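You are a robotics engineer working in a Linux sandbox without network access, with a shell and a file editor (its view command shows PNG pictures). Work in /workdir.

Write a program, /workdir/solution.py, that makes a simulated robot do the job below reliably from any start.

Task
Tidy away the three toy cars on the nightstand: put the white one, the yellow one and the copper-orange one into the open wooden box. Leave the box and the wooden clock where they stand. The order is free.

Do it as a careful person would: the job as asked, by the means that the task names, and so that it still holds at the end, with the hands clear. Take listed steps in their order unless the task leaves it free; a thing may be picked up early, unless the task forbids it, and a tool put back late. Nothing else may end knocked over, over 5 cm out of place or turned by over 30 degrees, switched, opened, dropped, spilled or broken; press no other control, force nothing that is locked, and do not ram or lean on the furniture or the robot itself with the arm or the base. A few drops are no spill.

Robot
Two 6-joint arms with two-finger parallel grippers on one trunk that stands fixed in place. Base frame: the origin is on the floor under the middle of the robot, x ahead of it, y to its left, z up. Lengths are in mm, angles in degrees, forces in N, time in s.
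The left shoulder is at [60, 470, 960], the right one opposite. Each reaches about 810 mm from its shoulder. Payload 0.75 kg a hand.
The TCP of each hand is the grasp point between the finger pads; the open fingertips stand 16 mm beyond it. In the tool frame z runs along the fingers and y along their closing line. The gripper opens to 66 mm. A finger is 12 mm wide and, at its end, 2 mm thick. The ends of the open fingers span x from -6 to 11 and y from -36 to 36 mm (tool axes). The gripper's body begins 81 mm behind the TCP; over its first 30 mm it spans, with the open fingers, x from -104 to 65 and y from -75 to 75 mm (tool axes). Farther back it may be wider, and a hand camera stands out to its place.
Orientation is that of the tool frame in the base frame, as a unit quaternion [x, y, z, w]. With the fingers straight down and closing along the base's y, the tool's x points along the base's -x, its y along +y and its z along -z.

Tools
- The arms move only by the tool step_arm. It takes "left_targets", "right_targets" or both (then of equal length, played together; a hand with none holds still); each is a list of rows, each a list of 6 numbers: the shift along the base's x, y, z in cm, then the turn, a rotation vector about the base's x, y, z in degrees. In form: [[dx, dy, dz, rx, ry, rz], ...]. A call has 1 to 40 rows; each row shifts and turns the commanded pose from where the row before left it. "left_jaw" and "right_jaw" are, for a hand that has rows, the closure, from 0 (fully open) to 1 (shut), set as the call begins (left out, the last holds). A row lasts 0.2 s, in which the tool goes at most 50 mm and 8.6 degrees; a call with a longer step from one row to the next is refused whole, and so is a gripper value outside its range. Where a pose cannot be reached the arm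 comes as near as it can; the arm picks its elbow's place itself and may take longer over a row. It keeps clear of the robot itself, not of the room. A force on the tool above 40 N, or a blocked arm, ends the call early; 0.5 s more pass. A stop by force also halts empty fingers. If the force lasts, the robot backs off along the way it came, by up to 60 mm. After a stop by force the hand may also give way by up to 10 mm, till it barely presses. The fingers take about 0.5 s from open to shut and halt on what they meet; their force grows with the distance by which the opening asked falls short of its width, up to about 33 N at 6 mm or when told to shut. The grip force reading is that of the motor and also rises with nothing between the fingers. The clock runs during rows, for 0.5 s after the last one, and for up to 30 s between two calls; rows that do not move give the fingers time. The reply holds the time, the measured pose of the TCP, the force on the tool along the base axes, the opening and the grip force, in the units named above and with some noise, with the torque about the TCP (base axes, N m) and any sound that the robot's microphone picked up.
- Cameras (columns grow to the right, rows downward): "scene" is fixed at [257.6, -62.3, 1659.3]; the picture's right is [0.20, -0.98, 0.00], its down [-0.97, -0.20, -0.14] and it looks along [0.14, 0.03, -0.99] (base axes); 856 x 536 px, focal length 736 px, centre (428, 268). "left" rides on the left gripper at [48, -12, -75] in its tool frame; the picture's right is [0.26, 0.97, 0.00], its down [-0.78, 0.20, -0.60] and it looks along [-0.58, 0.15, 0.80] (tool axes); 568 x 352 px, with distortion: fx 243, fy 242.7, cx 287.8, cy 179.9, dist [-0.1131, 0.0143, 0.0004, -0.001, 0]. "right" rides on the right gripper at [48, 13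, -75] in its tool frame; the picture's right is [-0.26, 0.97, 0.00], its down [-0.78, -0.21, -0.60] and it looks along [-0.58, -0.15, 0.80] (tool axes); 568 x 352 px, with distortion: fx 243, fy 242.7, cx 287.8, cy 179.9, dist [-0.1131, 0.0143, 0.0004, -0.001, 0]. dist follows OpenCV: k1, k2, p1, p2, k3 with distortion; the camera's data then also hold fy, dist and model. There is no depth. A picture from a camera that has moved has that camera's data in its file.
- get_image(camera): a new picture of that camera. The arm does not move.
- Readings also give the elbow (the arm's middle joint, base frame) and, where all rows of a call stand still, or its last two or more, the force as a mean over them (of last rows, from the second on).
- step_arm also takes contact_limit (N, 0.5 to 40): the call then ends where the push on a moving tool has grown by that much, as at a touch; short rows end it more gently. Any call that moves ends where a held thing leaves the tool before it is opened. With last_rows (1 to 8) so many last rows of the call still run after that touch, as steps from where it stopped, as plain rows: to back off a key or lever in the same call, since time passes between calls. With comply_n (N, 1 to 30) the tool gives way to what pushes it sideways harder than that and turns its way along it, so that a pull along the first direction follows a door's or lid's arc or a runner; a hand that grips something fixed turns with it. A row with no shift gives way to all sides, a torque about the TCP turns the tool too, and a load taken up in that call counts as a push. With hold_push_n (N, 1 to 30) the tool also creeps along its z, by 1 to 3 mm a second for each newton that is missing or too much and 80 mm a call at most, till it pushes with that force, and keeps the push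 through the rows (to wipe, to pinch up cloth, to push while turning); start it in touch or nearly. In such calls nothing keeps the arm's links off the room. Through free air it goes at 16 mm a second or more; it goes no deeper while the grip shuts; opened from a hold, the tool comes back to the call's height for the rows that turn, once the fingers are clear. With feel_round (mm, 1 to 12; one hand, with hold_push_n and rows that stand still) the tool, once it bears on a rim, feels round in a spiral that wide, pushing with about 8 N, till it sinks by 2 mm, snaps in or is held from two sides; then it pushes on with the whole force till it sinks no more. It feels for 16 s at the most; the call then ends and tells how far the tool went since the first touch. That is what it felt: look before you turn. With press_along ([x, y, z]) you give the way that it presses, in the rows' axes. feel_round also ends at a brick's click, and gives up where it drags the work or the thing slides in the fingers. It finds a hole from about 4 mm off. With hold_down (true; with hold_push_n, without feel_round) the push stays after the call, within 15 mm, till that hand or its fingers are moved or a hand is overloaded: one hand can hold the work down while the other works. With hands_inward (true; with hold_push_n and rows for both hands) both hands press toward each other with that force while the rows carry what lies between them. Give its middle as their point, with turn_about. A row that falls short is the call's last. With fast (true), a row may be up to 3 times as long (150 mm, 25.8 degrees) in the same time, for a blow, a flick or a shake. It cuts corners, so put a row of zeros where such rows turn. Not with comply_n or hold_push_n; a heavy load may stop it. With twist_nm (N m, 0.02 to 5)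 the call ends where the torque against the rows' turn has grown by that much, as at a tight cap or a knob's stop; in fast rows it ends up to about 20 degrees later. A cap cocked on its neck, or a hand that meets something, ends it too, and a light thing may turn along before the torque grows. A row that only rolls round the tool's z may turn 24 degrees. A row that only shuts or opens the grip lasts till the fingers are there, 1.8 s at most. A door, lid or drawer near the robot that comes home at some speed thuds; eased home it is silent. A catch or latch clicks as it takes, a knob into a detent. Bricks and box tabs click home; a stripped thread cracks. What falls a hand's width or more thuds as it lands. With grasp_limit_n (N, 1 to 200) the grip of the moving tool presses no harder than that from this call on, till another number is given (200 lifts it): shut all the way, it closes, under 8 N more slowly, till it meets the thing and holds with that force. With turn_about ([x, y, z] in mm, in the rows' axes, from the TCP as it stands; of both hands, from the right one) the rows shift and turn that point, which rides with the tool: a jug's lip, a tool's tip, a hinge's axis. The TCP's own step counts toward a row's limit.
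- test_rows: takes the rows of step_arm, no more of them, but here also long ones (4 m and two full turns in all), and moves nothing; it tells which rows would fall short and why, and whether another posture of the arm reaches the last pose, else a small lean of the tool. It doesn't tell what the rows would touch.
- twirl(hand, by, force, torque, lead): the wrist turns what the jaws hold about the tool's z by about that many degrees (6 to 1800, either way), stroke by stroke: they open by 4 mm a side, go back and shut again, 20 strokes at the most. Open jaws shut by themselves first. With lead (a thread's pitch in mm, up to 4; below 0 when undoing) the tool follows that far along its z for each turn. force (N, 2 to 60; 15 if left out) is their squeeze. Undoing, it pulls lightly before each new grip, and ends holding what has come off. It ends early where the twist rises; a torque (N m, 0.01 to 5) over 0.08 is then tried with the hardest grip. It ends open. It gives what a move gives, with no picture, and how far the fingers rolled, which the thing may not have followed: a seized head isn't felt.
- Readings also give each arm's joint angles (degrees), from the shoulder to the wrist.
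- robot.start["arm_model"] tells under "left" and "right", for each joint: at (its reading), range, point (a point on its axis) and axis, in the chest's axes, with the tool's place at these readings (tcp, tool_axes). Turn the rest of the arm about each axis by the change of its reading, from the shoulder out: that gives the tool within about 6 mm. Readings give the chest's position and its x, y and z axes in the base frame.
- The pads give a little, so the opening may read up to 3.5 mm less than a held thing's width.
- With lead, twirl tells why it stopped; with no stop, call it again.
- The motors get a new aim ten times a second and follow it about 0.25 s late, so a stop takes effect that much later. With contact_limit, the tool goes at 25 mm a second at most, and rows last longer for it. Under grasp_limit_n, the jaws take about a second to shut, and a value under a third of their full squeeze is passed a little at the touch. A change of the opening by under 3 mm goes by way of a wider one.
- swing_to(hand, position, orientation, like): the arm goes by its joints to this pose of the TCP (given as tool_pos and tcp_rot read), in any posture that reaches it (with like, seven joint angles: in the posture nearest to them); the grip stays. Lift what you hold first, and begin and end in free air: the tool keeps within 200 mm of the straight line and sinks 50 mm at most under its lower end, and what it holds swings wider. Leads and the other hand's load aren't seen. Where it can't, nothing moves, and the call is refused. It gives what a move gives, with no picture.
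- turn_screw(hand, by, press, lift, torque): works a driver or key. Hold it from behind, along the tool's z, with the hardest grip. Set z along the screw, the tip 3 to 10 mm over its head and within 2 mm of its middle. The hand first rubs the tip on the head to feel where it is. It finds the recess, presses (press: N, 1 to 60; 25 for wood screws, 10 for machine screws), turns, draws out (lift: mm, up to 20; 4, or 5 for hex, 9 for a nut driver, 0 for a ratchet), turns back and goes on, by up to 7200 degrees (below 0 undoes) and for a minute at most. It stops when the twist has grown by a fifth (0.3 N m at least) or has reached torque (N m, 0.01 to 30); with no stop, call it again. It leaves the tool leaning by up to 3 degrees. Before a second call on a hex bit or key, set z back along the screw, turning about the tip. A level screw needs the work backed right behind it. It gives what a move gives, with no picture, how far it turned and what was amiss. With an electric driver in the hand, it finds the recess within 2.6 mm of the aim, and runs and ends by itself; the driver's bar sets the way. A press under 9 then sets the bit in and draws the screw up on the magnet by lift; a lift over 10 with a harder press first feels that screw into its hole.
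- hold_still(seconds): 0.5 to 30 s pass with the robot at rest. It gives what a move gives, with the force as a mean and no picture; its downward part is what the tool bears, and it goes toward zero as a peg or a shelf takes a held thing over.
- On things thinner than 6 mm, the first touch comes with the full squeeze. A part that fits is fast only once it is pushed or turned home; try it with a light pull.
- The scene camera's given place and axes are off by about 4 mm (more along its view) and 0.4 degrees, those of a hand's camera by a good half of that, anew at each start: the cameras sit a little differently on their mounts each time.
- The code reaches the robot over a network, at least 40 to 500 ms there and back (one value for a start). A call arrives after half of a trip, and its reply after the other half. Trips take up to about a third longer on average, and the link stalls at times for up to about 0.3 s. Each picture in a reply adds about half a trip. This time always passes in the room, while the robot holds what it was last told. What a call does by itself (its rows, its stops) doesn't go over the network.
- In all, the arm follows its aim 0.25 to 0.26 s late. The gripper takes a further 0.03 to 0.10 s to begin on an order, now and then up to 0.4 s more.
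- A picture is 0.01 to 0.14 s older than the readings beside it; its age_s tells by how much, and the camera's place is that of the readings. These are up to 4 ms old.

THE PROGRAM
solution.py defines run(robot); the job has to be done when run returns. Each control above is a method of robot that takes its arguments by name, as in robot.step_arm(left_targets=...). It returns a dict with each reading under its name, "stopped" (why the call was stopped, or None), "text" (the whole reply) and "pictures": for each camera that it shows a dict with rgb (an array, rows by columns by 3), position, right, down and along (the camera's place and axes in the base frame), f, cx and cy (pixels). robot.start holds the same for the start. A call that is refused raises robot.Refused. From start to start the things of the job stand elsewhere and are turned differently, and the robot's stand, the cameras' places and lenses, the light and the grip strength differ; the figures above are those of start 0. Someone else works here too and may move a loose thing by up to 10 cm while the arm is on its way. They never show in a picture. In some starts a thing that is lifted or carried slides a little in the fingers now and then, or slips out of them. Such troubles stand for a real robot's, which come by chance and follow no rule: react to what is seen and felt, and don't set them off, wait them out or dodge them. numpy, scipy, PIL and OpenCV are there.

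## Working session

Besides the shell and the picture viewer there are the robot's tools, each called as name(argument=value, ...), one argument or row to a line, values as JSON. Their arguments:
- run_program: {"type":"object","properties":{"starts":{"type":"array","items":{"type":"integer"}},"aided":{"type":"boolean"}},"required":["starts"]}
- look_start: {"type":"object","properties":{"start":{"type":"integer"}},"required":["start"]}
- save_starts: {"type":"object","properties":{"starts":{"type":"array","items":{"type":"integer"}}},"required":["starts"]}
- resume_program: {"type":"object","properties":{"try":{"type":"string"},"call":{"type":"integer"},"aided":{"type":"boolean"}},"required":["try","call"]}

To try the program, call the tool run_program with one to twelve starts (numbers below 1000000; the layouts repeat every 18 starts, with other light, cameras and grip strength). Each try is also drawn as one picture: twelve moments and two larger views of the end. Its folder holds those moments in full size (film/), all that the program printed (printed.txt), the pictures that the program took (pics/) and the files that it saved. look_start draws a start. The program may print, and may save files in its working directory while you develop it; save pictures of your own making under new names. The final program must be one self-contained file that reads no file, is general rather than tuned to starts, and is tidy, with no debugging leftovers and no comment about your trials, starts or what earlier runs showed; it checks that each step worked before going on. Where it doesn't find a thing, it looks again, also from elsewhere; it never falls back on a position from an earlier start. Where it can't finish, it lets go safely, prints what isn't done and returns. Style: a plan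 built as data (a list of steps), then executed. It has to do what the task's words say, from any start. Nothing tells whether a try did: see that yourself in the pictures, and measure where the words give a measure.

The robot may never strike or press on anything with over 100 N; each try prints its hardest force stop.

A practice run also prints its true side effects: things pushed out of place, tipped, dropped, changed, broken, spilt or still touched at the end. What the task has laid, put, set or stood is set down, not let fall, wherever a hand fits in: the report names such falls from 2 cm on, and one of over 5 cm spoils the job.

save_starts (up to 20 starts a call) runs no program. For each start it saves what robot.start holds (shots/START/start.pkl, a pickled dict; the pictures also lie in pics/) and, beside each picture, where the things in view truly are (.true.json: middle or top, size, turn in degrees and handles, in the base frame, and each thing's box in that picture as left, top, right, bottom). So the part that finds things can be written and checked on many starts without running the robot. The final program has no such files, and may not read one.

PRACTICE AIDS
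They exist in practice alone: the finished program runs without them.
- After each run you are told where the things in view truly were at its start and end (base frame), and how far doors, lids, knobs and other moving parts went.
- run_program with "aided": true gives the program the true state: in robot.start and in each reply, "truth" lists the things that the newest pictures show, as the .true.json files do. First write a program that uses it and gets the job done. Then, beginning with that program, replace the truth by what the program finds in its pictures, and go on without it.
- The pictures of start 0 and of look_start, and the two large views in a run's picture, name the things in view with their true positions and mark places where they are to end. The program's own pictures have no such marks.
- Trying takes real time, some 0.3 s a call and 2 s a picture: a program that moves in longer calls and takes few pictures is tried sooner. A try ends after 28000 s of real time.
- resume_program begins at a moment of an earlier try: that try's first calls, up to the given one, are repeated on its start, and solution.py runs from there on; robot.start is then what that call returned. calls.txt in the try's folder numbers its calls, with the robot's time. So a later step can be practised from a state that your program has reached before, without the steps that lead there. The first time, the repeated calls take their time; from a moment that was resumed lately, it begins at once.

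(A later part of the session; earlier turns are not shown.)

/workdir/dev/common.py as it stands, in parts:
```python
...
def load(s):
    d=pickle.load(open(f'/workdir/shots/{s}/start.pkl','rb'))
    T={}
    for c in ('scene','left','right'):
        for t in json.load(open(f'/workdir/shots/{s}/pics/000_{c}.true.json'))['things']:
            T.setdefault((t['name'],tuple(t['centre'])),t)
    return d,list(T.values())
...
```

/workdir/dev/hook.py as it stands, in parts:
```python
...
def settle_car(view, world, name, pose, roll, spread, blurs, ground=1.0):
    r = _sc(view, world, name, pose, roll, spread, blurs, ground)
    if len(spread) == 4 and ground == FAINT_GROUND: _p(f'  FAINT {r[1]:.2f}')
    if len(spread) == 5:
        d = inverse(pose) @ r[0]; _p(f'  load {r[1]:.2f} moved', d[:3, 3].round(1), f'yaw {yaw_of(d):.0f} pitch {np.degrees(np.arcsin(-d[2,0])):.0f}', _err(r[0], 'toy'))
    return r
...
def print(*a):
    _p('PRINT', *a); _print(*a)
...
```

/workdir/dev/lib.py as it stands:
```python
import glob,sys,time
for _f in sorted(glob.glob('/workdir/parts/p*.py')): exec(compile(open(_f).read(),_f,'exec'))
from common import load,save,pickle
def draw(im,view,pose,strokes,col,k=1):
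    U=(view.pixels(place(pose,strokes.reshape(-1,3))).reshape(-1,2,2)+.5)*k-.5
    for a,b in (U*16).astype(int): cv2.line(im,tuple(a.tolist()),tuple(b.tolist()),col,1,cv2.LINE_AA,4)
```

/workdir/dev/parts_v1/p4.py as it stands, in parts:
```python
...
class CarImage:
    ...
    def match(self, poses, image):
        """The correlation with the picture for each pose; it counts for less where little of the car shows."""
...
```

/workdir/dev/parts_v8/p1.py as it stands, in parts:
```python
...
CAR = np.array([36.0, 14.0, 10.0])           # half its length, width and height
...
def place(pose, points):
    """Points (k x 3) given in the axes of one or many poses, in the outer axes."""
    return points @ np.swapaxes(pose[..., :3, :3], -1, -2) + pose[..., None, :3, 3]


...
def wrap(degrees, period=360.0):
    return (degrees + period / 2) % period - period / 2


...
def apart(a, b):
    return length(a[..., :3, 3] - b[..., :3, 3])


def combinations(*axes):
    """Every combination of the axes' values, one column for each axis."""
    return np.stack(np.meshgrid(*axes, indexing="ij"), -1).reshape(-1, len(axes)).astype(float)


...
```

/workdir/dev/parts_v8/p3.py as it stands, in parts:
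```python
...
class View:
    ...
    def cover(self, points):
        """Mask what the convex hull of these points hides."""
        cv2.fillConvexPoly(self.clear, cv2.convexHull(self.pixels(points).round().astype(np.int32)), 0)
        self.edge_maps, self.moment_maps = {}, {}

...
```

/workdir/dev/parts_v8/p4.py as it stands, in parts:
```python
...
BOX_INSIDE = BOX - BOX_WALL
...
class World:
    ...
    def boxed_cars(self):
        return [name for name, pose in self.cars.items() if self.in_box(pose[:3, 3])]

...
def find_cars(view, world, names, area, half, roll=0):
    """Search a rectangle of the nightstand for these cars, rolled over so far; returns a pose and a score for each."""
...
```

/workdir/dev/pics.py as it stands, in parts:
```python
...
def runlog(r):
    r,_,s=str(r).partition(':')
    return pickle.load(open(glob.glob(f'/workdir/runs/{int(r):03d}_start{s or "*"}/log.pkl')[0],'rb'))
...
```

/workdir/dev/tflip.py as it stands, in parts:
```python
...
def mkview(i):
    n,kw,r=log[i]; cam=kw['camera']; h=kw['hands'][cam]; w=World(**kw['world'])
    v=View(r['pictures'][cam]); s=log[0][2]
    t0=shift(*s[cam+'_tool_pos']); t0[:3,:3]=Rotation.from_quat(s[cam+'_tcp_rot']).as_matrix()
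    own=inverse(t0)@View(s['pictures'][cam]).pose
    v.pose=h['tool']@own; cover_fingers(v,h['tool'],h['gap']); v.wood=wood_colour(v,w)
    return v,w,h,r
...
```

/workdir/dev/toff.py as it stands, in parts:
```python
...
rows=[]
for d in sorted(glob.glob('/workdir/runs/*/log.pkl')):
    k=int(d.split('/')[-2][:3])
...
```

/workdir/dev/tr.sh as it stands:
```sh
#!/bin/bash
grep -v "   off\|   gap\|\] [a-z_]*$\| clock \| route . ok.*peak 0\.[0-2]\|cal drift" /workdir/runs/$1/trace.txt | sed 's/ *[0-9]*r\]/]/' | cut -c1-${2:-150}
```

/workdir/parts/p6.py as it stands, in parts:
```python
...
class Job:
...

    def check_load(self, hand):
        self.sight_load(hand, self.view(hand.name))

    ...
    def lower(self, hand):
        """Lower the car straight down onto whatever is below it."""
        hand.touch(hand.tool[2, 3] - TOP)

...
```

```bash
cd /workdir/dev && ./tr.sh 020_start92 170 | grep -v "cars r[1-9]" | head -90 | cut -c1-170
```

```text
[  1    0s]  room (472,-125,0|16) err(2,5|-74) stand (463,-169,691|1) 0.40
[  1    0s]  route l ok L-7 B999 K254 C999 o117 J-10 peak 5183.86 to [290. 386. 964.]
[  7   20s]  room (472,-124,0|16)  stand (463,-169,691|1) 0.41
[  8   20s]  box (403,-173,691|107) err(-0,9|0) 0.41
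[  8   20s]  cars r0 w (352,81,701|-166) err(-1,10|0) 0.68; y (356,-413,701|-26) err(0,11|1) 0.58; c (409,14,701|25) err(-2,9|1) 0.43;
[ 14   58s]  cars r0 c (418,5,701|20) err(7,0|-4) 0.71;
[ 17   69s] MOVE yellow right cost 0.21 skew 0 roll 0 tilt 5->4 grip (357,-414,707|-26) rest (355,-185,709|-75) BOX
[ 23   91s]  cars r0 y (356,-424,701|-26) err(-0,-0|1) 0.87;
[ 23   91s]  sighted (355,-413,698|-26) err(-1,11|1) in tool [ 2.8 11.3 68.7]
[ 25   94s]  cars r0 y (356,-416,701|-26) err(-0,8|1) 0.85;
[ 25   94s]  sighted (355,-413,699|-26) err(-1,11|1) in tool [-1.4  1.8 32.3]
[ 25   94s] grip gripz 705.0 restz 716.0 tilt 5->4 cost 0.20
[ 33  103s]    touch True z 710.4 2.9/7 1.9/15 0.2/24 -0.3/-7 -0.1/-10 -0.1/-11
[ 34  104s]    shut 0.0 -> 26.3 [0.2 0.4 0.4]
[ 40  118s]   load 0.80 moved [ 3.5 -0.8 -5.1] yaw -0 pitch -3 err(2,10|1)
[ 40  118s]  sighted box {'loose': True} (405,-169,689|108) err(2,13|1) rim 0.21 n 126 moved [ 2.  4. -2.] tilt [ 0.1 -0.4]
[ 40  118s]  sighted box {'loose': False} (403,-173,691|107) err(0,9|0) rim 0.20 n 129 moved [ 0. -0.  0.] tilt [0. 0.]
[ 41  128s] set_down gripz 705.0 restz 716.1 tilt 5->1 cost 0.29
[ 52  140s]    touch True z 724.8 3.1/6 3.1/6 2.5/5 1.9/9 0.5/11 -0.1/-6 -0.1/-6 -0.1/-7 -1.1/-8
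[ 56  147s]  cars r0 y (347,-186,709|92) err(-0,8|1) 0.79;
[ 56  147s]  sighted (347,-185,711|92) err(-0,9|1) in tool [ -5.  -14.1  91. ]
[ 56  147s]   PLACED wanted [ 3. 57.] error [ 2.1 -0.4] yaw -7
[ 59  155s]  box (403,-173,691|108) err(0,9|1) 0.39
[ 59  155s]  cars r0 w (351,81,701|-166) err(-2,10|0) 0.68; y (348,-186,709|93) err(1,8|2) 0.48; c (409,13,701|25) err(-2,8|1) 0.43;
[ 64  183s]  cars r0 c (423,11,701|20) err(12,6|-4) 0.69;
[ 67  202s] MOVE copper right cost 0.19 skew 0 roll 0 tilt -25->-21 grip (420,10,708|20) rest (396,-171,709|-74) BOX
[ 74  227s]  cars r0 c (408,12,701|24) err(-3,7|0) 0.71;
[ 74  227s]  sighted (409,12,703|24) err(-2,7|0) in tool [-11.3  -5.2  59.8]
[ 76  230s]  cars r0 c (410,12,701|24) err(-1,7|0) 0.71;
[ 76  230s]  sighted (410,12,703|25) err(-1,7|1) in tool [ 3.3  0.2 32.3]
[ 76  230s] grip gripz 710.2 restz 716.0 tilt -25->-21 cost 0.16
[ 84  239s]    touch True z 713.8 3.9/8 2.3/7 1.8/9 0.1/16 -0.2/-1 -0.6/-6
[ 85  240s]    shut 0.0 -> 26.5 [0.1 0.  0.2]
[ 92  258s]   load 0.51 moved [-3.3 -1.1 -0.6] yaw 2 pitch 5 err(3,10|-0)
[ 92  258s]  sighted box {'loose': True} (407,-169,693|108) err(4,13|1) rim 0.19 n 153 moved [4. 3. 2.] tilt [ 0.5 -0.9]
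[ 92  258s]  sighted box {'loose': False} (404,-172,691|107) err(1,10|0) rim 0.19 n 154 moved [1. 1. 0.] tilt [0. 0.]
[ 93  268s] set_down gripz 710.2 restz 716.6 tilt -25->-19 cost 0.17
[103  278s]    touch True z 721.8 3.1/8 2.2/8 2.6/10 0.4/13 1.8/14 -0.3/-6 -0.1/-7 -0.3/-8
[107  284s]  cars r0 c (401,-167,709|97) err(0,9|0) 0.73;
[107  284s]  sighted (401,-167,710|97) err(0,9|0) in tool [-39.3 -13.5  82.9]
[107  284s]   PLACED wanted [4. 2.] error [ 2.3 -2.3] yaw 0
[110  293s]  box (403,-173,691|107) err(0,9|0) 0.38
[110  293s]  cars r0 w (352,81,701|-166) err(-1,10|0) 0.68; y (347,-186,709|95) err(0,8|4) 0.48; c (399,-168,709|97) err(-2,8|-0) 0.35;
[110  293s] MOVE white right cost 0.23 skew 0 roll 0 tilt 25->27 grip (348,80,708|-166) rest (461,-169,709|3) BOX
[116  326s]  cars r0 w (362,119,701|-64) err(123,80|82) 0.33;
[116  326s]   FAINT 0.09
[116  326s] PRINT Trouble: the white car is not where it should be
[123  349s]  box (403,-173,691|108) err(0,9|1) 0.38
[123  349s]  cars r0 w (582,90,701|171) err(314,1|-85) 0.31; y (348,-186,709|93) err(1,8|2) 0.48; c (399,-168,709|97) err(-2,8|-0) 0.36;
[127  372s]  cars r0 w (286,45,701|110) err(18,-44|34) 0.30;
[134  402s]  cars r0 w (281,-95,701|-9) err(-66,99|80) 0.33;
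[141  436s]  cars r0 w (363,-260,701|-163) err(16,-66|-74) 0.35;
[149  474s]  cars r0 w (270,-182,701|-24) err(-77,12|65) 0.26;
[156  506s]  cars r0 w (281,-344,701|-42) err(-66,-150|47) 0.26;
[164  539s]  cars r0 w (530,-203,701|175) err(129,-27|78) 0.34;
[173  576s]  cars r0 w (408,-193,709|25) err(7,-17|-72) 0.32;
[179  605s]  cars r0 w (266,49,701|-23) err(-2,-40|81) 0.37;
[182  625s] MOVE white right cost 0.21 skew 0 roll 0 tilt -20->-19 grip (267,49,708|158) rest (454,-159,709|-85) BOX
[188  644s]  cars r0 w (286,70,701|86) err(18,-19|10) 0.30;
[188  644s]   FAINT 0.09
[188  644s] PRINT Trouble: the white car is not where it should be
[195  664s]  box (403,-173,691|107) err(0,9|0) 0.39
[195  664s]  cars r0 w (582,90,701|171) err(314,1|-85) 0.31; y (348,-186,709|93) err(1,8|2) 0.48; c (399,-168,709|97) err(-2,8|-0) 0.36;
[201  694s]  cars r0 w (283,44,701|109) err(15,-45|33) 0.30;
[208  722s]  cars r0 w (281,-95,701|-9) err(-66,99|80) 0.33;
[215  755s]  cars r0 w (366,-260,701|-162) err(19,-66|-73) 0.31;
[223  790s]  cars r0 w (331,-278,701|54) err(-16,-84|-37) 0.21;
[230  821s]  cars r0 w (332,-356,701|-30) err(-15,-162|59) 0.25;
[237  852s]  cars r0 w (270,-182,701|-22) err(-77,12|67) 0.27;
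[245  887s]  cars r0 w (404,-192,709|-169) err(3,-16|-86) 0.31;
[246  903s] MOVE None
[247  903s]  box (403,-173,691|107) err(0,9|0) 0.38
[247  903s]  cars r0 w (582,90,701|171) err(314,1|-85) 0.31; y (348,-186,709|93) err(1,8|2) 0.48; c (399,-168,709|97) err(-2,8|-0) 0.35;
[252  930s]  cars r0 w (604,107,701|104) err(336,18|28) 0.31;
[255  950s] MOVE white right cost 0.37 skew 10 roll 0 tilt -15->-20 grip (265,-35,708|157) rest (463,-155,709|-97) BOX
[260  966s]  cars r0 w (275,-73,701|144) err(-72,121|53) 0.20;
[260  966s]   FAINT 0.09
[260  966s] PRINT Trouble: the white car is not where it should be
[266  985s]  box (403,-173,691|107) err(0,9|0) 0.39
[266  985s]  cars r0 w (582,90,701|171) err(314,1|-85) 0.31; y (347,-186,709|95) err(-0,8|4) 0.48; c (400,-168,709|97) err(-1,8|-0) 0.37;
[271 1009s]  cars r0 w (604,106,701|102) err(336,17|26) 0.31;
[279 1041s]  cars r0 w (278,-6,701|-178) err(10,-95|-74) 0.37;
[287 1073s]  cars r0 w (419,-69,701|-119) err(18,107|-36) 0.32;
[296 1110s]  cars r0 w (410,-179,709|92) err(9,-3|-5) 0.35;
[301 1133s]  cars r0 w (272,-99,701|-161) err(-75,95|-72) 0.31;
[307 1161s]  cars r0 w (332,-278,701|55) err(-15,-84|-36) 0.21;
[315 1197s]  cars r0 w (279,-154,701|-61) err(-68,40|28) 0.42;
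[318 1219s] MOVE white right cost 1.92 skew -25 roll -5 tilt -20->-22 grip (276,-155,710|91) rest (448,-158,709|-77) BOX
[322 1234s]  cars r0 w (287,-198,701|99) err(-60,-4|8) 0.24;
[322 1234s]   FAINT 0.32
```

```bash
cd /workdir/dev && ./tr.sh 020_start98 170 | grep -v "cars r[1-9]" | head -100
```

```text
[  1    0s]  room (469,-133,0|15) err(-1,-3|-75) stand (459,-185,691|0) 0.40
[  1    0s]  route l ok L-0 B999 K260 C999 o49 J-10 peak 2966.23 to [290. 387. 964.]
[  4   16s]  route r ok L8 B999 K148 C999 o61 J18 peak 0.47 to [ 290. -553.  964.]
[  7   25s]  room (469,-133,0|15)  stand (459,-186,691|0) 0.42
[  8   25s]  box (430,-168,691|116) err(-2,-6|-0) 0.32
[  8   25s]  cars r0 w (318,58,701|163) err(-1,-6|-2) 0.55; y (475,-419,701|-36) err(-3,-4|1) 0.66; c (562,40,701|-165) err(1,-6|1) 0.48;
[  8   25s] MOVE yellow right cost 0.23 skew 0 roll 0 tilt -20->-20 grip (473,-417,708|-36) rest (422,-173,709|-75) BOX
[ 14   73s]  cars r0 y (480,-420,701|-41) err(2,-5|-4) 0.89;
[ 14   73s]  sighted (475,-419,701|-39) err(-3,-4|-2) in tool [ 4.8 -0.9 69.9]
[ 16   77s]  cars r0 y (477,-418,701|-38) err(-1,-3|-1) 0.90;
[ 16   77s]  sighted (476,-419,700|-38) err(-2,-4|-1) in tool [ 0.5 -1.6 32.7]
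[ 16   77s] grip gripz 707.4 restz 718.4 tilt -20->-20 cost 0.23
[ 26   91s]    touch True z 708.7 2.8/8 3.0/8 3.2/8 1.4/15 0.1/-4 -0.1/-6 -0.1/-8 -1.1/-10
[ 27   93s]    shut 0.0 -> 26.5 [-0.2  0.8  0.3]
[ 33  110s]   load 0.62 moved [-0.7  2.1  1. ] yaw 2 pitch -3 err(-8,0|3)
[ 33  110s]  sighted box {'loose': True} (419,-160,688|117) err(-13,2|1) rim 0.25 n 152 moved [-11.   8.  -3.] tilt [ 1.9 -0.7]
[ 33  110s]  sighted box {'loose': False} (430,-168,691|116) err(-2,-6|-0) rim 0.25 n 150 moved [0. 0. 0.] tilt [0. 0.]
[ 34  121s] set_down gripz 707.4 restz 716.5 tilt -20->-18 cost 0.34
[ 48  141s]    touch True z 719.5 1.9/7 2.9/7 3.3/8 0.1/12 0.2/14 0.1/-5 -0.4/-6 -0.1/-6 0.3/-8 -0.2/-9 -0.4/-10
[ 53  153s]  cars r0 y (422,-167,709|93) err(-2,-6|-1) 0.86;
[ 53  153s]  sighted (422,-167,711|93) err(-2,-6|-1) in tool [-38.7 -28.3  75.5]
[ 53  153s]   PLACED wanted [2. 7.] error [ 2.8 -0.1] yaw -4
[ 56  163s]  box (430,-168,691|116) err(-2,-6|-0) 0.30
[ 56  163s]  cars r0 w (318,58,701|163) err(-1,-6|-2) 0.55; y (424,-169,709|94) err(0,-8|-0) 0.53; c (561,40,701|-165) err(0,-6|1) 0.49;
[ 56  163s] MOVE white right cost 0.31 skew 5 roll 5 tilt 10->5 grip (317,57,710|167) rest (377,-182,709|-79) BOX
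[ 62  202s]  cars r0 w (317,57,701|165) err(-2,-7|-0) 0.77;
[ 62  202s]  sighted (318,57,701|164) err(-1,-7|-1) in tool [-0.3 -1.3 69.4]
[ 64  206s]  cars r0 w (319,58,701|165) err(-0,-6|-0) 0.81;
[ 64  206s]  sighted (319,57,700|164) err(0,-7|-1) in tool [ 0.7 -0.1 35.8]
[ 64  206s] grip gripz 708.9 restz 715.6 tilt 10->5 cost 0.21
[ 74  221s]    touch True z 712.1 2.8/8 3.3/6 0.9/11 0.0/14 0.1/-5 -0.2/-4 -0.4/-4 -0.5/-7
[ 75  223s]    shut 0.0 -> 26.8 [0.8 0.5 0.5]
[ 79  234s]   load 0.76 moved [ 1.   1.8 -2.3] yaw 1 pitch -1 err(-4,-4|1)
[ 79  234s]  sighted box {'loose': True} (428,-166,690|115) err(-4,-4|-1) rim 0.26 n 148 moved [-2.  1. -1.] tilt [ 0.2 -0.2]
[ 79  234s]  sighted box {'loose': False} (428,-167,691|115) err(-4,-5|-1) rim 0.26 n 147 moved [-1.  0.  0.] tilt [0. 0.]
[ 80  244s] set_down gripz 708.9 restz 715.6 tilt 10->3 cost 0.21
[ 93  266s]    touch True z 721.4 3.3/6 2.0/4 3.4/5 1.2/9 1.9/10 1.2/13 0.2/16 -0.2/-5 -0.3/-5 -0.3/-6
[ 95  270s]  route r ok L16 B20 K146 C10 o96 J4 peak 0.35 to [ 374. -183.  799.]
[ 98  278s]  cars r0 w (373,-177,709|99) err(-4,-5|-1) 0.86;
[ 98  278s]  sighted (373,-177,710|99) err(-4,-5|-1) in tool [ -2.3 -18.4  85.1]
[ 98  278s]   PLACED wanted [11. 55.] error [ 4.4 -0.8] yaw 1
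[101  287s]  box (430,-168,691|116) err(-2,-6|-0) 0.29
[101  287s]  cars r0 w (376,-179,709|100) err(-1,-7|-0) 0.75; y (486,-155,709|105) err(-2,-7|6) 0.48; c (561,40,701|-165) err(0,-6|1) 0.48;
[101  287s] MOVE copper left cost 0.98 skew -15 roll 10 tilt -35->-30 grip (557,41,712|7) rest (364,32,701|40) relay
[107  323s]  cars r0 c (546,49,701|-163) err(-15,3|3) 0.83;
[107  323s]  sighted (559,42,710|-166) err(-2,-4|0) in tool [-14.5 -10.6  60.3]
[109  328s]  cars r0 c (562,41,701|-165) err(1,-5|1) 0.73;
[109  328s]  sighted (560,42,707|-166) err(-1,-4|-0) in tool [-4.5 -2.3 38.2]
[109  328s] grip gripz 718.1 restz 707.9 tilt -35->-30 cost 0.42
[124  349s]    touch True z 714.9 3.1/8 1.6/9 4.4/9 2.7/9 1.7/9 -0.1/10 -0.1/-10 0.2/-5 -0.1/-5 0.1/-10 -0.3/-8 -0.3/-11 -0.3/-10
[125  351s]    shut 0.0 -> 26.7 [0.  0.  0.5]
[131  368s]   load 0.75 moved [ 1.4 -1.1  2.9] yaw -1 pitch -2 err(12,-6|4)
[131  368s] set_down gripz 718.1 restz 707.9 tilt -35->-30 cost 0.42
[139  379s]    touch True z 715.2 2.2/7 2.0/6 0.1/9 -0.2/-6 -0.3/-5 -0.1/-8
[143  385s]  cars r0 c (367,23,701|32) err(14,-11|4) 0.72;
[143  385s]  sighted (369,24,707|33) err(16,-10|5) in tool [ 3.9 -8.4 64.2]
[146  394s]  box (430,-168,691|115) err(-2,-6|-1) 0.29
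[146  394s]  cars r0 w (376,-179,709|100) err(-1,-7|-0) 0.75; y (486,-155,709|105) err(-2,-7|6) 0.48; c (351,29,701|30) err(-2,-5|2) 0.49;
[146  394s] MOVE copper right cost 0.22 skew 0 roll 0 tilt 30->34 grip (347,27,708|-150) rest (485,-160,709|-0) BOX
[151  428s]  cars r0 c (355,25,701|28) err(2,-9|-0) 0.77;
[151  428s]  sighted (355,26,700|28) err(2,-8|-0) in tool [-2.3 -7.  70.8]
[153  433s]  cars r0 c (354,26,701|27) err(1,-8|-1) 0.72;
[153  433s]  sighted (354,27,700|27) err(1,-7|-1) in tool [ 0.9  0.4 32.4]
[153  433s] grip gripz 706.9 restz 716.3 tilt 30->34 cost 0.16
[161  446s]    touch True z 712.1 3.1/8 2.0/9 0.3/12 0.0/-4 0.0/-3 -1.0/-7
[162  448s]    shut 0.0 -> 26.4 [0.  0.4 0.4]
[166  457s]   load 0.66 moved [-8.5 -1.7 -4.3] yaw -0 pitch 11 err(-6,-8|2)
[166  457s]  sighted box {'loose': True} (431,-171,690|116) err(-1,-9|0) rim 0.28 n 64 moved [ 1. -3. -1.] tilt [0.5 0.3]
[166  457s]  sighted box {'loose': False} (428,-169,691|115) err(-4,-7|-1) rim 0.30 n 61 moved [-2. -1.  0.] tilt [0. 0.]
[167  467s] set_down gripz 706.9 restz 716.6 tilt 30->35 cost 0.15
[174  479s]    touch True z 738.4 0.2/11 0.3/-3 0.2/-5 -0.5/-6 -0.5/-8
[176  484s]  route r ok L12 B21 K116 C30 o130 J10 peak 0.37 to [ 485. -158.  799.]
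[181  499s]  box (430,-168,691|116) err(-2,-6|-0) 0.28
[181  499s]  cars r0 w (376,-179,709|100) err(-1,-7|-0) 0.75; y (481,-203,709|69) err(-13,-53|61) 0.30; c (491,-154,709|7) err(-3,-4|-1) 0.33;
[187  531s]  cars r0 c (459,-122,709|-81) err(-31,23|0) 0.27;
[196  570s]  cars r0 c (501,-155,709|-173) err(7,-5|-1) 0.39;
[207  619s]  cars r0 c (502,-140,709|9) err(8,10|1) 0.41;
[216  661s]  cars r0 c (267,-40,701|-73) err(-110,132|7) 0.22;
[223  695s]  cars r0 c (632,-161,701|-52) err(138,-11|-60) 0.26;
[231  733s]  cars r0 c (517,-149,709|9) err(23,1|1) 0.42;
[239  770s]  cars r0 c (376,-184,709|62) err(-1,-12|-38) 0.00;
[245  803s]  cars r0 c (490,-147,709|8) err(-0,-2|89) 0.41;
[251  833s]  cars r0 c (600,-138,701|-139) err(106,12|33) 0.26;
[253  853s] MOVE None
[253  853s] PRINT Not done. Cars not seen in the box: copper.
```

```bash
cd /workdir/dev && cat pics.py; python - <<'E'
from pics import *
for R,a,b in (('20:92',108,124),('20:98',54,102)):
    log=runlog(R); print(R); last=None
    for i in range(a,b):
        n,kw,r=log[i]; T=[(t['centre'],t['yaw']) for t in r.get('truth') or [] if 'toy' in t['name']]
        print(i,n[:4],kw.get('step'),r.get('t'),r.get('right_tool_pos'),T if T!=last else '', [l for l in r['text'].split('\n') if 'sound' in l.lower() or 'heard' in l.lower()]); last=T
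E
```

```text
# pics.py RUN [indices]: sheet of the pictures taken
from lib import *
def runlog(r):
    r,_,s=str(r).partition(':')
    return pickle.load(open(glob.glob(f'/workdir/runs/{int(r):03d}_start{s or "*"}/log.pkl')[0],'rb'))
if __name__=='__main__':
    log=runlog(sys.argv[1]); want=[int(a) for a in sys.argv[2:]]; ims=[]; last=None
    for i,(n,kw,r) in enumerate(log):
        if n!='get_image': continue
        K=[(t['centre'][:2],t['yaw']) for t in r.get('truth',[]) if 'clock' in t['name']]
        if not want:
            print(i,kw['camera'],kw.get('step'),K if K!=last else '',end='; '); last=K or last
        if i in want:
            im=r['pictures'][kw['camera']]['rgb']
            if kw['camera']=='scene':
                v=View(r['pictures']['scene']); u=v.pixels(kw['world']['stand'][:3,3]).astype(int); x=int(np.clip(u[0]-284,0,856-568)); y=int(np.clip(u[1]-176,0,536-352)); im=im[y:y+352,x:x+568]
            im=im.copy(); cv2.putText(im,f"{i} {kw['camera']} {kw.get('step')}",(5,15),0,.5,(0,255,0)); ims.append(im)
    if ims:
        while len(ims)%3: ims.append(ims[0]*0)
        save('z.png',np.vstack([np.hstack(ims[i:i+3]) for i in range(0,len(ims),3)]))
20:92
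108 step park 290.3 [347.1, -373.7, 859.1] [([353.0, 71.0, 703.0], -166.0), ([401.0, -176.0, 711.0], 97.0), ([347.0, -194.0, 711.0], 91.0)] []
109 step park 292.9 [292.0, -558.5, 961.9]  []
110 get_ look None None  []
111 step reach 313.2 [293.2, -559.5, 965.7]  []
112 step reach 318.2 [297.5, -537.9, 896.1]  []
113 step reach 321.0 [318.7, -476.2, 858.3]  []
114 step reach 323.7 [375.6, -209.5, 816.1]  []
115 step reach 326.5 [325.9, 64.5, 756.5] [([245.0, 38.0, 608.0], 40.0), ([401.0, -176.0, 711.0], 97.0), ([347.0, -194.0, 711.0], 91.0)] []
116 get_ choose_grip None None [([239.0, 39.0, 535.0], 34.0), ([401.0, -176.0, 711.0], 97.0), ([347.0, -194.0, 711.0], 91.0)] []
117 step draw_back 334.9 [325.9, 66.9, 756.4] [([268.0, 89.0, 11.0], 76.0), ([401.0, -176.0, 711.0], 97.0), ([347.0, -194.0, 711.0], 91.0)] ['heard: thud']
118 step draw_back 336.4 [325.8, 67.1, 756.3]  []
119 step park 341.1 [374.6, -245.8, 822.4]  []
120 step park 343.9 [316.5, -488.4, 861.3]  []
121 step park 346.6 [294.2, -542.0, 899.7]  []
122 step park 349.4 [293.7, -556.8, 962.3]  []
123 get_ look None None  []
20:98
54 step park 159.8 [377.9, -364.8, 862.8] [([319.0, 64.0, 703.0], 165.0), ([561.0, 46.0, 703.0], -166.0), ([424.0, -161.0, 711.0], 94.0)] []
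55 step park 162.8 [280.8, -550.3, 962.4]  []
56 get_ look None None  []
57 step reach 187.4 [280.5, -551.2, 965.0]  []
58 step reach 192.5 [311.3, -519.7, 891.2]  []
59 step reach 195.6 [364.8, -368.1, 837.1]  []
60 step reach 198.7 [349.5, -95.3, 804.6]  []
61 step reach 202.0 [309.4, 52.6, 767.6]  []
62 get_ choose_grip None None  []
63 step close_in 206.4 [317.6, 52.1, 733.5]  []
64 get_ close_in None None  []
65 step grip 210.4 [321.7, 53.5, 719.1]  []
66 step grip 211.7 [322.5, 54.6, 716.5]  []
67 step grip 212.9 [322.4, 53.7, 713.7]  []
68 step grip 214.0 [322.7, 53.5, 710.4]  []
69 step grip 215.1 [322.7, 54.1, 709.5]  []
70 step grip 216.3 [322.9, 54.6, 709.5]  []
71 step grip 217.4 [322.8, 54.6, 709.4]  []
72 step grip 218.6 [322.7, 54.1, 709.6]  []
73 step grip 219.7 [322.8, 53.9, 710.0]  []
74 step grip 220.8 [323.0, 54.4, 710.5]  []
75 step grip 222.8 [323.8, 54.9, 711.0] [([320.0, 63.0, 703.0], 169.0), ([561.0, 46.0, 703.0], -166.0), ([424.0, -161.0, 711.0], 94.0)] []
76 step lift 224.6 [324.4, 56.0, 731.7] [([321.0, 64.0, 724.0], 169.0), ([561.0, 46.0, 703.0], -166.0), ([424.0, -161.0, 711.0], 94.0)] []
77 step carry 230.9 [353.1, -28.0, 771.9] [([349.0, -19.0, 766.0], 144.0), ([561.0, 46.0, 703.0], -166.0), ([424.0, -161.0, 711.0], 94.0)] []
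78 step carry 234.2 [383.8, -182.7, 796.8] [([383.0, -174.0, 792.0], 106.0), ([561.0, 46.0, 703.0], -166.0), ([424.0, -161.0, 711.0], 94.0)] []
79 get_ choose_place None None [([383.0, -174.0, 791.0], 106.0), ([561.0, 46.0, 703.0], -166.0), ([424.0, -161.0, 711.0], 94.0)] []
80 step choose_place 244.5 [377.2, -183.4, 795.9] [([377.0, -177.0, 789.0], 102.0), ([561.0, 46.0, 703.0], -166.0), ([424.0, -161.0, 711.0], 94.0)] []
81 step set_down 250.0 [387.9, -187.5, 748.1] [([387.0, -181.0, 740.0], 87.0), ([561.0, 46.0, 703.0], -166.0), ([424.0, -161.0, 711.0], 94.0)] []
82 step set_down 252.8 [377.7, -181.3, 735.8] [([375.0, -177.0, 726.0], 98.0), ([561.0, 46.0, 703.0], -166.0), ([424.0, -161.0, 711.0], 94.0)] []
83 step set_down 253.9 [378.1, -180.7, 732.7] [([376.0, -176.0, 723.0], 98.0), ([561.0, 46.0, 703.0], -166.0), ([424.0, -161.0, 711.0], 94.0)] []
84 step set_down 255.2 [378.7, -180.1, 729.4] [([376.0, -175.0, 720.0], 98.0), ([561.0, 46.0, 703.0], -166.0), ([424.0, -161.0, 711.0], 94.0)] []
85 step set_down 256.4 [380.1, -177.9, 727.4] [([378.0, -174.0, 718.0], 98.0), ([561.0, 46.0, 703.0], -166.0), ([424.0, -161.0, 711.0], 94.0)] []
86 step set_down 257.5 [378.7, -179.2, 724.0] [([377.0, -175.0, 714.0], 98.0), ([561.0, 46.0, 703.0], -166.0), ([424.0, -161.0, 711.0], 94.0)] []
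87 step set_down 258.7 [378.8, -178.8, 722.8] [([377.0, -174.0, 713.0], 98.0), ([561.0, 46.0, 703.0], -166.0), ([424.0, -161.0, 711.0], 94.0)] []
88 step set_down 259.9 [379.1, -178.4, 720.9] [([377.0, -173.0, 712.0], 98.0), ([561.0, 46.0, 703.0], -166.0), ([424.0, -161.0, 711.0], 94.0)] []
89 step set_down 261.0 [379.3, -178.0, 719.7] [([377.0, -173.0, 711.0], 99.0), ([561.0, 46.0, 703.0], -166.0), ([424.0, -161.0, 711.0], 94.0)] []
90 step set_down 262.2 [379.9, -176.7, 719.5] [([377.0, -172.0, 711.0], 99.0), ([561.0, 46.0, 703.0], -166.0), ([424.0, -161.0, 711.0], 94.0)] []
91 step set_down 263.5 [379.7, -177.2, 719.7]  []
92 step set_down 264.6 [379.5, -177.4, 720.0]  []
93 step set_down 265.8 [379.6, -177.4, 720.3] [([377.0, -172.0, 712.0], 99.0), ([561.0, 46.0, 703.0], -166.0), ([424.0, -161.0, 711.0], 94.0)] []
94 step let_go 268.2 [379.9, -176.9, 720.5] [([377.0, -172.0, 711.0], 100.0), ([561.0, 46.0, 703.0], -166.0), ([424.0, -161.0, 711.0], 94.0)] []
95 step let_go 270.0 [381.7, -174.8, 742.0]  []
96 step let_go 275.0 [395.7, -182.3, 751.6] [([377.0, -172.0, 711.0], 100.0), ([561.0, 46.0, 703.0], -166.0), ([488.0, -148.0, 711.0], 99.0)] []
97 step let_go 278.2 [376.3, -184.2, 793.8]  []
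98 get_ confirm None None  []
99 step park 283.9 [361.0, -404.6, 847.2]  []
100 step park 287.1 [281.8, -549.9, 963.3]  []
101 get_ look None None  []
```

```bash
cd /workdir/dev && python - <<'E'
from pics import *
log=runlog('20:92')
n,kw,r=log[115]; p=np.array(log[114][2]['right_tool_pos']); print((p+10*np.cumsum(np.array(kw['right_targets'])[:,:3],0)).round().tolist()); print(r['text'][:700])
# all unexplained moves of cars
import re
for f in sorted(glob.glob('/workdir/runs/*/log.pkl')):
    d=f.split('/')[-2]
    if int(d[:3])<12: continue
    log=pickle.load(open(f,'rb')); prev=None
    for i,(n,kw,r) in enumerate(log):
        T=[t for t in r.get('truth') or [] if 'toy' in t['name']]
        if len(T)!=3: continue
        if prev and kw.get('step') not in ('carry','lift','set_down','choose_place','grip','tow','check_load'):
            for a,b in zip(prev,T):
                v=np.subtract(b['centre'],a['centre'])
                if np.hypot(*v[:2])>15 and a['centre'][2]<715:
                    c,s=np.cos(np.radians(a['yaw'])),np.sin(np.radians(a['yaw']))
                    print(d,i,kw.get('step'),a['centre'],'->',b['centre'],'along %.0f across %.0f'%(c*v[0]+s*v[1],-s*v[0]+c*v[1]),'turn',wrap(b['yaw']-a['yaw']))
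        prev=T
E
```

```text
[[379.0, -177.0, 813.0], [380.0, -146.0, 811.0], [379.0, -116.0, 807.0], [376.0, -84.0, 802.0], [370.0, -55.0, 795.0], [363.0, -27.0, 788.0], [355.0, -1.0, 781.0], [345.0, 24.0, 774.0], [335.0, 48.0, 767.0], [326.0, 67.0, 762.0], [326.0, 67.0, 762.0]]
t: 326.5
left_tool_pos: [286.5, 387.4, 963.7]
left_tcp_rot: [0.816, 0.576, -0.024, -0.032]
left_force: [1.0, 0.0, 0.1]
left_wrist_torque: [-0.01, 0.04, 0.01]
left_finger_gap: 66.2
left_grip_force: 0.1
left_joint angles: [19.9, -15.9, 0.0, 125.8, 0.1, 74.7, -89.8]
left_elbow: [37.8, 478.9, 1266.1]
right_tool_pos: [325.9, 64.5, 756.5]
right_tcp_rot: [-0.123, 0.969, 0.024, 0.211]
right_force: [-6.7, -21.3, 6.2]
right_wrist_torque: [-0.44, -0.01, -0.1]
right_finger_gap: 49.7
right_grip_force: 0.1
right_joint angles: [70.2, 56.0, 0.0, 61.9, -26.3, 51.1, 70.4]
right_elbow: [156.0, -204.4, 1078.1]
right joints allow a turn about the tool's z of: [100.0, -140.0]
chest position: [0.1, 0.0, 959.9]
che
012_start12 11 reach [464.0, -313.0, 703.0] -> [526.0, -350.0, 703.0] along -72 across -0 turn 0.0
013_start37 17 reach [337.0, -470.0, 703.0] -> [382.0, -433.0, 703.0] along 35 across -47 turn 2.0
013_start37 18 choose_grip [382.0, -433.0, 703.0] -> [399.0, -407.0, 703.0] along 24 across -19 turn 1.0
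013_start38 14 reach [356.0, -424.0, 703.0] -> [320.0, -353.0, 703.0] along -64 across 47 turn -2.0
013_start39 54 reach [430.0, 48.0, 703.0] -> [361.0, 33.0, 703.0] along -71 across -0 turn 0.0
013_start39 55 choose_grip [361.0, 33.0, 703.0] -> [344.0, 29.0, 703.0] along -17 across -0 turn 0.0
013_start41 71 let_go [358.0, -127.0, 711.0] -> [374.0, -133.0, 711.0] along -5 across -16 turn 6.0
013_start50 9 reach [482.0, -426.0, 703.0] -> [403.0, -439.0, 703.0] along -80 across 1 turn 0.0
013_start50 10 choose_grip [403.0, -439.0, 703.0] -> [383.0, -443.0, 703.0] along -20 across -0 turn 0.0
014_start41 42 reach [437.0, -394.0, 703.0] -> [504.0, -345.0, 703.0] along 83 across 0 turn 0.0
014_start45 10 reach [254.0, 357.0, 703.0] -> [194.0, 270.0, 700.0] along 101 across 30 turn 0.0
015_start54 13 close_in [396.0, 11.0, 703.0] -> [425.0, 46.0, 703.0] along -45 across 1 turn 0.0
015_start61 38 reach [343.0, -175.0, 703.0] -> [345.0, -245.0, 703.0] along -48 across 51 turn -2.0
015_start61 338 draw_back [421.0, 41.0, 702.0] -> [393.0, 31.0, 743.0] along -30 across 0 turn -1.0
015_start61 347 draw_back [420.0, 43.0, 702.0] -> [392.0, 29.0, 744.0] along -31 across -4 turn -1.0
015_start61 439 draw_back [396.0, 27.0, 703.0] -> [368.0, 19.0, 739.0] along -29 across 2 turn 0.0
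015_start61 455 draw_back [395.0, 28.0, 702.0] -> [363.0, 19.0, 739.0] along -33 across 2 turn 1.0
015_start61 545 draw_back [360.0, 19.0, 703.0] -> [339.0, 6.0, 746.0] along -25 across -0 turn -1.0
015_start61 557 draw_back [359.0, 19.0, 703.0] -> [340.0, 4.0, 745.0] along -24 across -3 turn 1.0
015_start67 10 reach [479.0, -428.0, 703.0] -> [498.0, -356.0, 703.0] along -74 across -0 turn 0.0
016_start41 136 close_in [466.0, 46.0, 703.0] -> [422.0, 15.0, 703.0] along 1 across -54 turn 8.0
016_start61 67 close_in [521.0, -307.0, 703.0] -> [407.0, -347.0, 703.0] along 121 across 1 turn 0.0
016_start72 82 let_go [440.0, -126.0, 711.0] -> [514.0, -134.0, 711.0] along -8 across 74 turn -5.0
016_start75 10 reach [430.0, 48.0, 703.0] -> [468.0, 56.0, 703.0] along 39 across -0 turn 0.0
016_start75 11 choose_grip [468.0, 56.0, 703.0] -> [492.0, 62.0, 703.0] along 25 across 1 turn 0.0
017_start76 10 reach [361.0, -384.0, 703.0] -> [415.0, -396.0, 703.0] along 22 across 51 turn -4.0
017_start78 40 let_go [470.0, -109.0, 711.0] -> [418.0, -111.0, 711.0] along -17 across 49 turn -12.0
017_start79 13 reach [354.0, -84.0, 703.0] -> [334.0, 35.0, 703.0] along 119 across -18 turn -1.0
017_start80 99 reach [561.0, 46.0, 703.0] -> [484.0, 27.0, 703.0] along 79 across -0 turn 0.0
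017_start82 152 reach [539.0, -14.0, 703.0] -> [613.0, -12.0, 703.0] along 74 across -1 turn 0.0
017_start88 77 reach [479.0, -428.0, 699.0] -> [448.0, -358.0, 699.0] along -26 across 72 turn -3.0
019_start91 12 reach [353.0, -10.0, 703.0] -> [316.0, -1.0, 703.0] along -38 across 2 turn 1.0
020_start101 150 reach [472.0, -346.0, 703.0] -> [385.0, -364.0, 703.0] along -89 across 0 turn 0.0
020_start103 11 reach [479.0, -428.0, 703.0] -> [507.0, -366.0, 703.0] along -67 across 11 turn 0.0
020_start92 115 reach [353.0, 71.0, 703.0] -> [245.0, 38.0, 608.0] along 113 across 6 turn -154.0
020_start92 117 draw_back [239.0, 39.0, 535.0] -> [268.0, 89.0, 11.0] along 52 across 25 turn 42.0
020_start94 91 reach [492.0, 70.0, 703.0] -> [383.0, 61.0, 703.0] along 109 across -1 turn 0.0
020_start98 96 let_go [424.0, -161.0, 711.0] -> [488.0, -148.0, 711.0] along 9 across -65 turn 5.0
```

```bash
cd /workdir/dev && export OMP_NUM_THREADS=1 OPENBLAS_NUM_THREADS=1; cat tside.py | head -30; python - <<'E'
import glob,re,pickle,numpy as np
idx={'w':0,'c':1,'y':2}
for f in sorted(glob.glob('/workdir/runs/*/log.pkl')):
    d=f.split('/')[-2]
    if int(d[:3])<12: continue
    log=pickle.load(open(f,'rb'))
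    for l in open(f.replace('log.pkl','trace.txt')):
        m=re.match(r'\[ *(\d+).*cars r(\d+) (.*)',l)
        if not m: continue
        i=int(m[1]); n,kw,r=log[i]
        T=[t for t in r.get('truth') or [] if 'toy' in t['name']]
        for c,x,y,z,s in re.findall(r'(\w) \((-?\d+),(-?\d+),(\d+)\|-?\d+\) \S* ?([\d.]+);',m[3]):
            if float(s)>.42+.09*(m[2]!='0') and len(T)==3:
                e=np.hypot(float(x)-T[idx[c]]['centre'][0],float(y)-T[idx[c]]['centre'][1])
                W=kw['world']['cars']; name={'w':'white','c':'copper','y':'yellow'}[c]
                mv=np.hypot(float(x)-W[name][0,3],float(y)-W[name][1,3]) if name in W else -1
                if e>28: print('FALSE',d,i,kw['camera'],kw['step'],'r'+m[2],c,x,y,z,s,'err %.0f moved %.0f'%(e,mv))
                elif z=='709' and mv>20 and m[2]=='0': print('true ',d,i,kw['camera'],kw['step'],c,x,y,z,s,'moved %.0f'%mv)
E
```

```text
from tflip import *
def anyview(log,i):
    import tflip; tflip.log=log
    n,kw,r=log[i]
    if kw['camera']!='scene': return tflip.mkview(i)[:2]
    w=World(**kw['world']); v=View(r['pictures']['scene']); s=log[0][2]
    for a,h in kw['hands'].items():
        arm=Arm(a,s); arm.drift=kw['drift']; v.cover_balls(*arm.balls(h['joints'],h['gap']))
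    cover_lamp(v,w.lamp); v.wood=wood_colour(v,w); return v,w
if __name__=='__main__':
    for i in map(int,sys.argv[3:]):
        v,w=anyview(log,i); name=sys.argv[2]; T=[t for t in log[i][2]['truth'] if 'toy' in t['name']]
        at=w.cars.get(name); at=at if at is not None else last; last=at
        t=min(T,key=lambda t:length(np.array(t['centre'])-at[:3,3])); o=f"{i} {log[i][1]['camera']} tilt {t['tilt']}:"
        for roll in (0,180,90,270,120,240):
            p,s=find_cars(v,w,[name],standing(*t['centre'][:2],701,0),(42,42),roll)[name]
            o+=f" r{roll} {s:.2f} ({p[0,3]-t['centre'][0]:.0f},{p[1,3]-t['centre'][1]:.0f})"
        print(o)
FALSE 014_start41 281 right close_in r0 c 312 9 701 0.55 err 43 moved 40
true  016_start72 85 scene look y 515 -130 709 0.64 moved 71
true  017_start78 42 right confirm w 430 -112 709 0.48 moved 47
true  017_start78 48 scene look w 414 -108 709 0.78 moved 61
FALSE 017_start83 45 left peek r180 w 585 113 701 0.56 err 296 moved -1
FALSE 017_start83 231 right choose_grip r0 y 496 -328 701 0.67 err 30 moved 17
FALSE 017_start83 231 right choose_grip r180 y 499 -328 701 0.61 err 32 moved 19
FALSE 020_start103 12 right choose_grip r0 y 532 -391 701 0.46 err 36 moved 61
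FALSE 020_start92 179 left peek r180 w 265 50 701 0.55 err 39 moved -1
FALSE 020_start92 315 right peek r180 w 276 -153 701 0.52 err 242 moved -1
true  020_start97 95 scene look w 438 -149 709 0.43 moved 26
true  020_start97 150 scene look w 438 -149 709 0.43 moved 27
true  020_start97 187 scene look w 438 -149 709 0.43 moved 26
true  020_start98 101 scene look y 486 -155 709 0.48 moved 65
true  020_start98 146 scene look y 486 -155 709 0.48 moved 63
```

```bash
cd /workdir/dev && export OMP_NUM_THREADS=1 OPENBLAS_NUM_THREADS=1; cat tflip.py | head -30; python pics.py 20:98 101 166 181
```

```text
from pics import *
log=runlog(sys.argv[1])
def mkview(i):
    n,kw,r=log[i]; cam=kw['camera']; h=kw['hands'][cam]; w=World(**kw['world'])
    v=View(r['pictures'][cam]); s=log[0][2]
    t0=shift(*s[cam+'_tool_pos']); t0[:3,:3]=Rotation.from_quat(s[cam+'_tcp_rot']).as_matrix()
    own=inverse(t0)@View(s['pictures'][cam]).pose
    v.pose=h['tool']@own; cover_fingers(v,h['tool'],h['gap']); v.wood=wood_colour(v,w)
    return v,w,h,r
if __name__=='__main__':
  for i in map(int,sys.argv[2:]):
    v,w,h,r=mkview(i)
    T=min([t for t in r['truth'] if 'toy' in t['name']],key=lambda t:length(np.array(t['centre'])-h['tool'][:3,3]))
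    print(i,log[i][1]['step'],'gap',h['gap'],'true',T['centre'],'tool',h['tool'][:3,3].round())
    if h['car']:
        g=h['tool']@h['load']
        for roll in (0,180):
          for nose in (0,180):
            p,s=settle_car(v,w,h['car'],g@turn(2,nose),roll,[7,1,4,3,10],(2.5,1.4,.8),FAINT_GROUND); d=inverse(g)@p@turn(2,nose)
            print('   ',roll,nose,f'{s:.2f}',d[:3,3].round(1),f'yaw {yaw_of(d):.0f} pitch {np.degrees(np.arcsin(-d[2,0])):.0f}','world pitch',np.degrees(np.arcsin(-p[2,0])).round(),'z',p[2,3].round(1))
    else:
        for roll in (0,90,180,270):
            p,s=find_cars(v,w,['copper'],w.cars['copper'],(42,42),roll)['copper']
            p2,s2=settle_car(v,w,'copper',p,roll,[2,2,4,2,8],(1.4,.8),.5)
            print('   ',roll,f'{s:.2f} {s2:.2f}',p[:3,3].round(),yaw_of(p).round(),'pitch',np.degrees(np.arcsin(-p2[2,0])).round(),'z',p2[2,3].round(1))
```

View /workdir/dev/z.png

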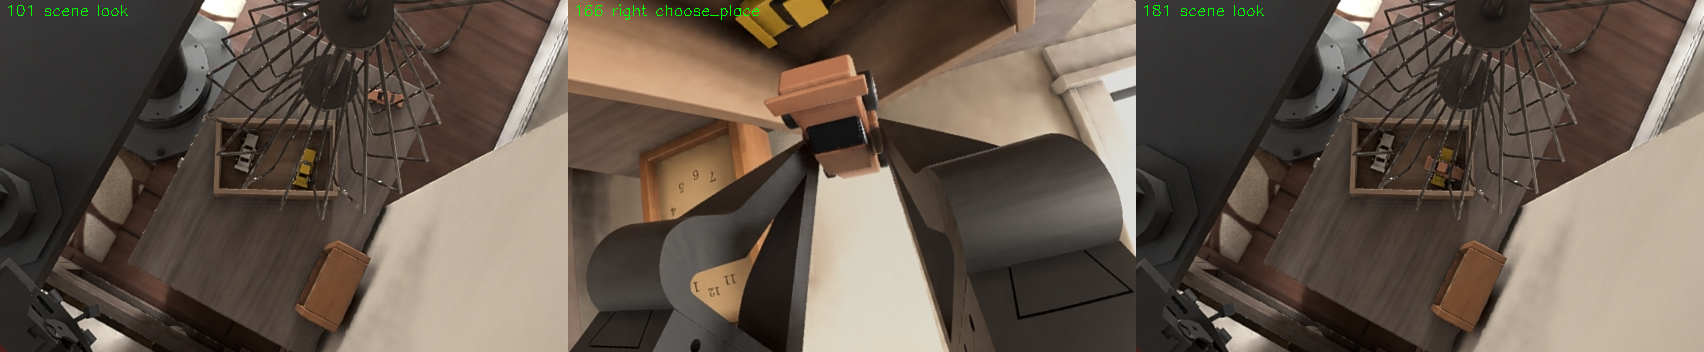

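```bash
cd /workdir/dev && export OMP_NUM_THREADS=1 OPENBLAS_NUM_THREADS=1; cat > tinbox.py <<'E'
import tflip
from tflip import *
from multiprocessing import Pool
idx={'white':0,'copper':1,'yellow':2}
def one(R):
    log=tflip.log=runlog(R); out=[]
    for i,(n,kw,r) in enumerate(log):
        if n!='get_image' or kw['step']!='choose_place': continue
        v,w,h,r=tflip.mkview(i); T=[t for t in r['truth'] if 'toy' in t['name']]
        v.cover(place(h['tool']@h['load'],combinations(*[(-a-2,a+2) for a in CAR])))
        for name in w.boxed_cars():
            if name==h['car']: continue
            a,sa=settle_car(v,w,name,w.cars[name],w.rolls[name],[4,4,0,4],(2.,1.))
            t=time.time(); b,sb=find_cars(v,w,[name],w.box,BOX_INSIDE,w.rolls[name])[name]
            out.append(f"{R} {i} {name[0]} local {sa:.2f} global {sb:.2f} d {apart(a,b) if b is not None else -1:.0f} {time.time()-t:.1f}s" if max(sa,sb)>.45 else '')
    return [o for o in out if o]
if __name__=='__main__':
    for o in Pool(2).imap(one,[f'20:{s}' for s in range(92,104)]+['16:72','17:78']): print(' | '.join(o))
E
python tinbox.py 20:92
```

```text
20:92 92 y local 0.51 global 0.51 d 0 1.2s
20:93 159 y local 0.61 global 0.61 d 0 0.9s
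20:94 66 y local 0.59 global 0.58 d 0 1.0s | 20:94 123 w local 0.46 global 0.43 d 32 1.2s | 20:94 123 y local 0.46 global 0.38 d 25 1.0s
20:95 72 y local 0.85 global 0.86 d 0 0.9s
20:96 123 w local 0.77 global 0.77 d 0 0.9s | 20:96 163 c local 0.54 global 0.41 d 28 1.2s
20:97 205 w local 0.59 global 0.50 d 30 1.2s
20:98 166 y local 0.00 global 0.69 d 62 1.2s

20:100 138 w local 0.88 global 0.88 d 0 1.0s | 20:100 178 w local 0.87 global 0.87 d 0 1.0s | 20:100 178 c local 0.67 global 0.69 d 1 0.9s
20:101 127 w local 0.81 global 0.81 d 0 1.0s | 20:101 176 w local 0.76 global 0.76 d 0 0.8s | 20:101 176 c local 0.66 global 0.66 d 0 1.0s

20:103 169 w local 0.60 global 0.59 d 0 0.9s | 20:103 169 y local 0.80 global 0.80 d 0 1.0s
16:72 68 y local 0.70 global 0.70 d 0 0.9s | 16:72 155 w local 0.67 global 0.67 d 0 0.9s | 16:72 155 y local 0.63 global 0.63 d 1 0.9s
17:78 117 w local 0.68 global 0.67 d 0 0.9s
```

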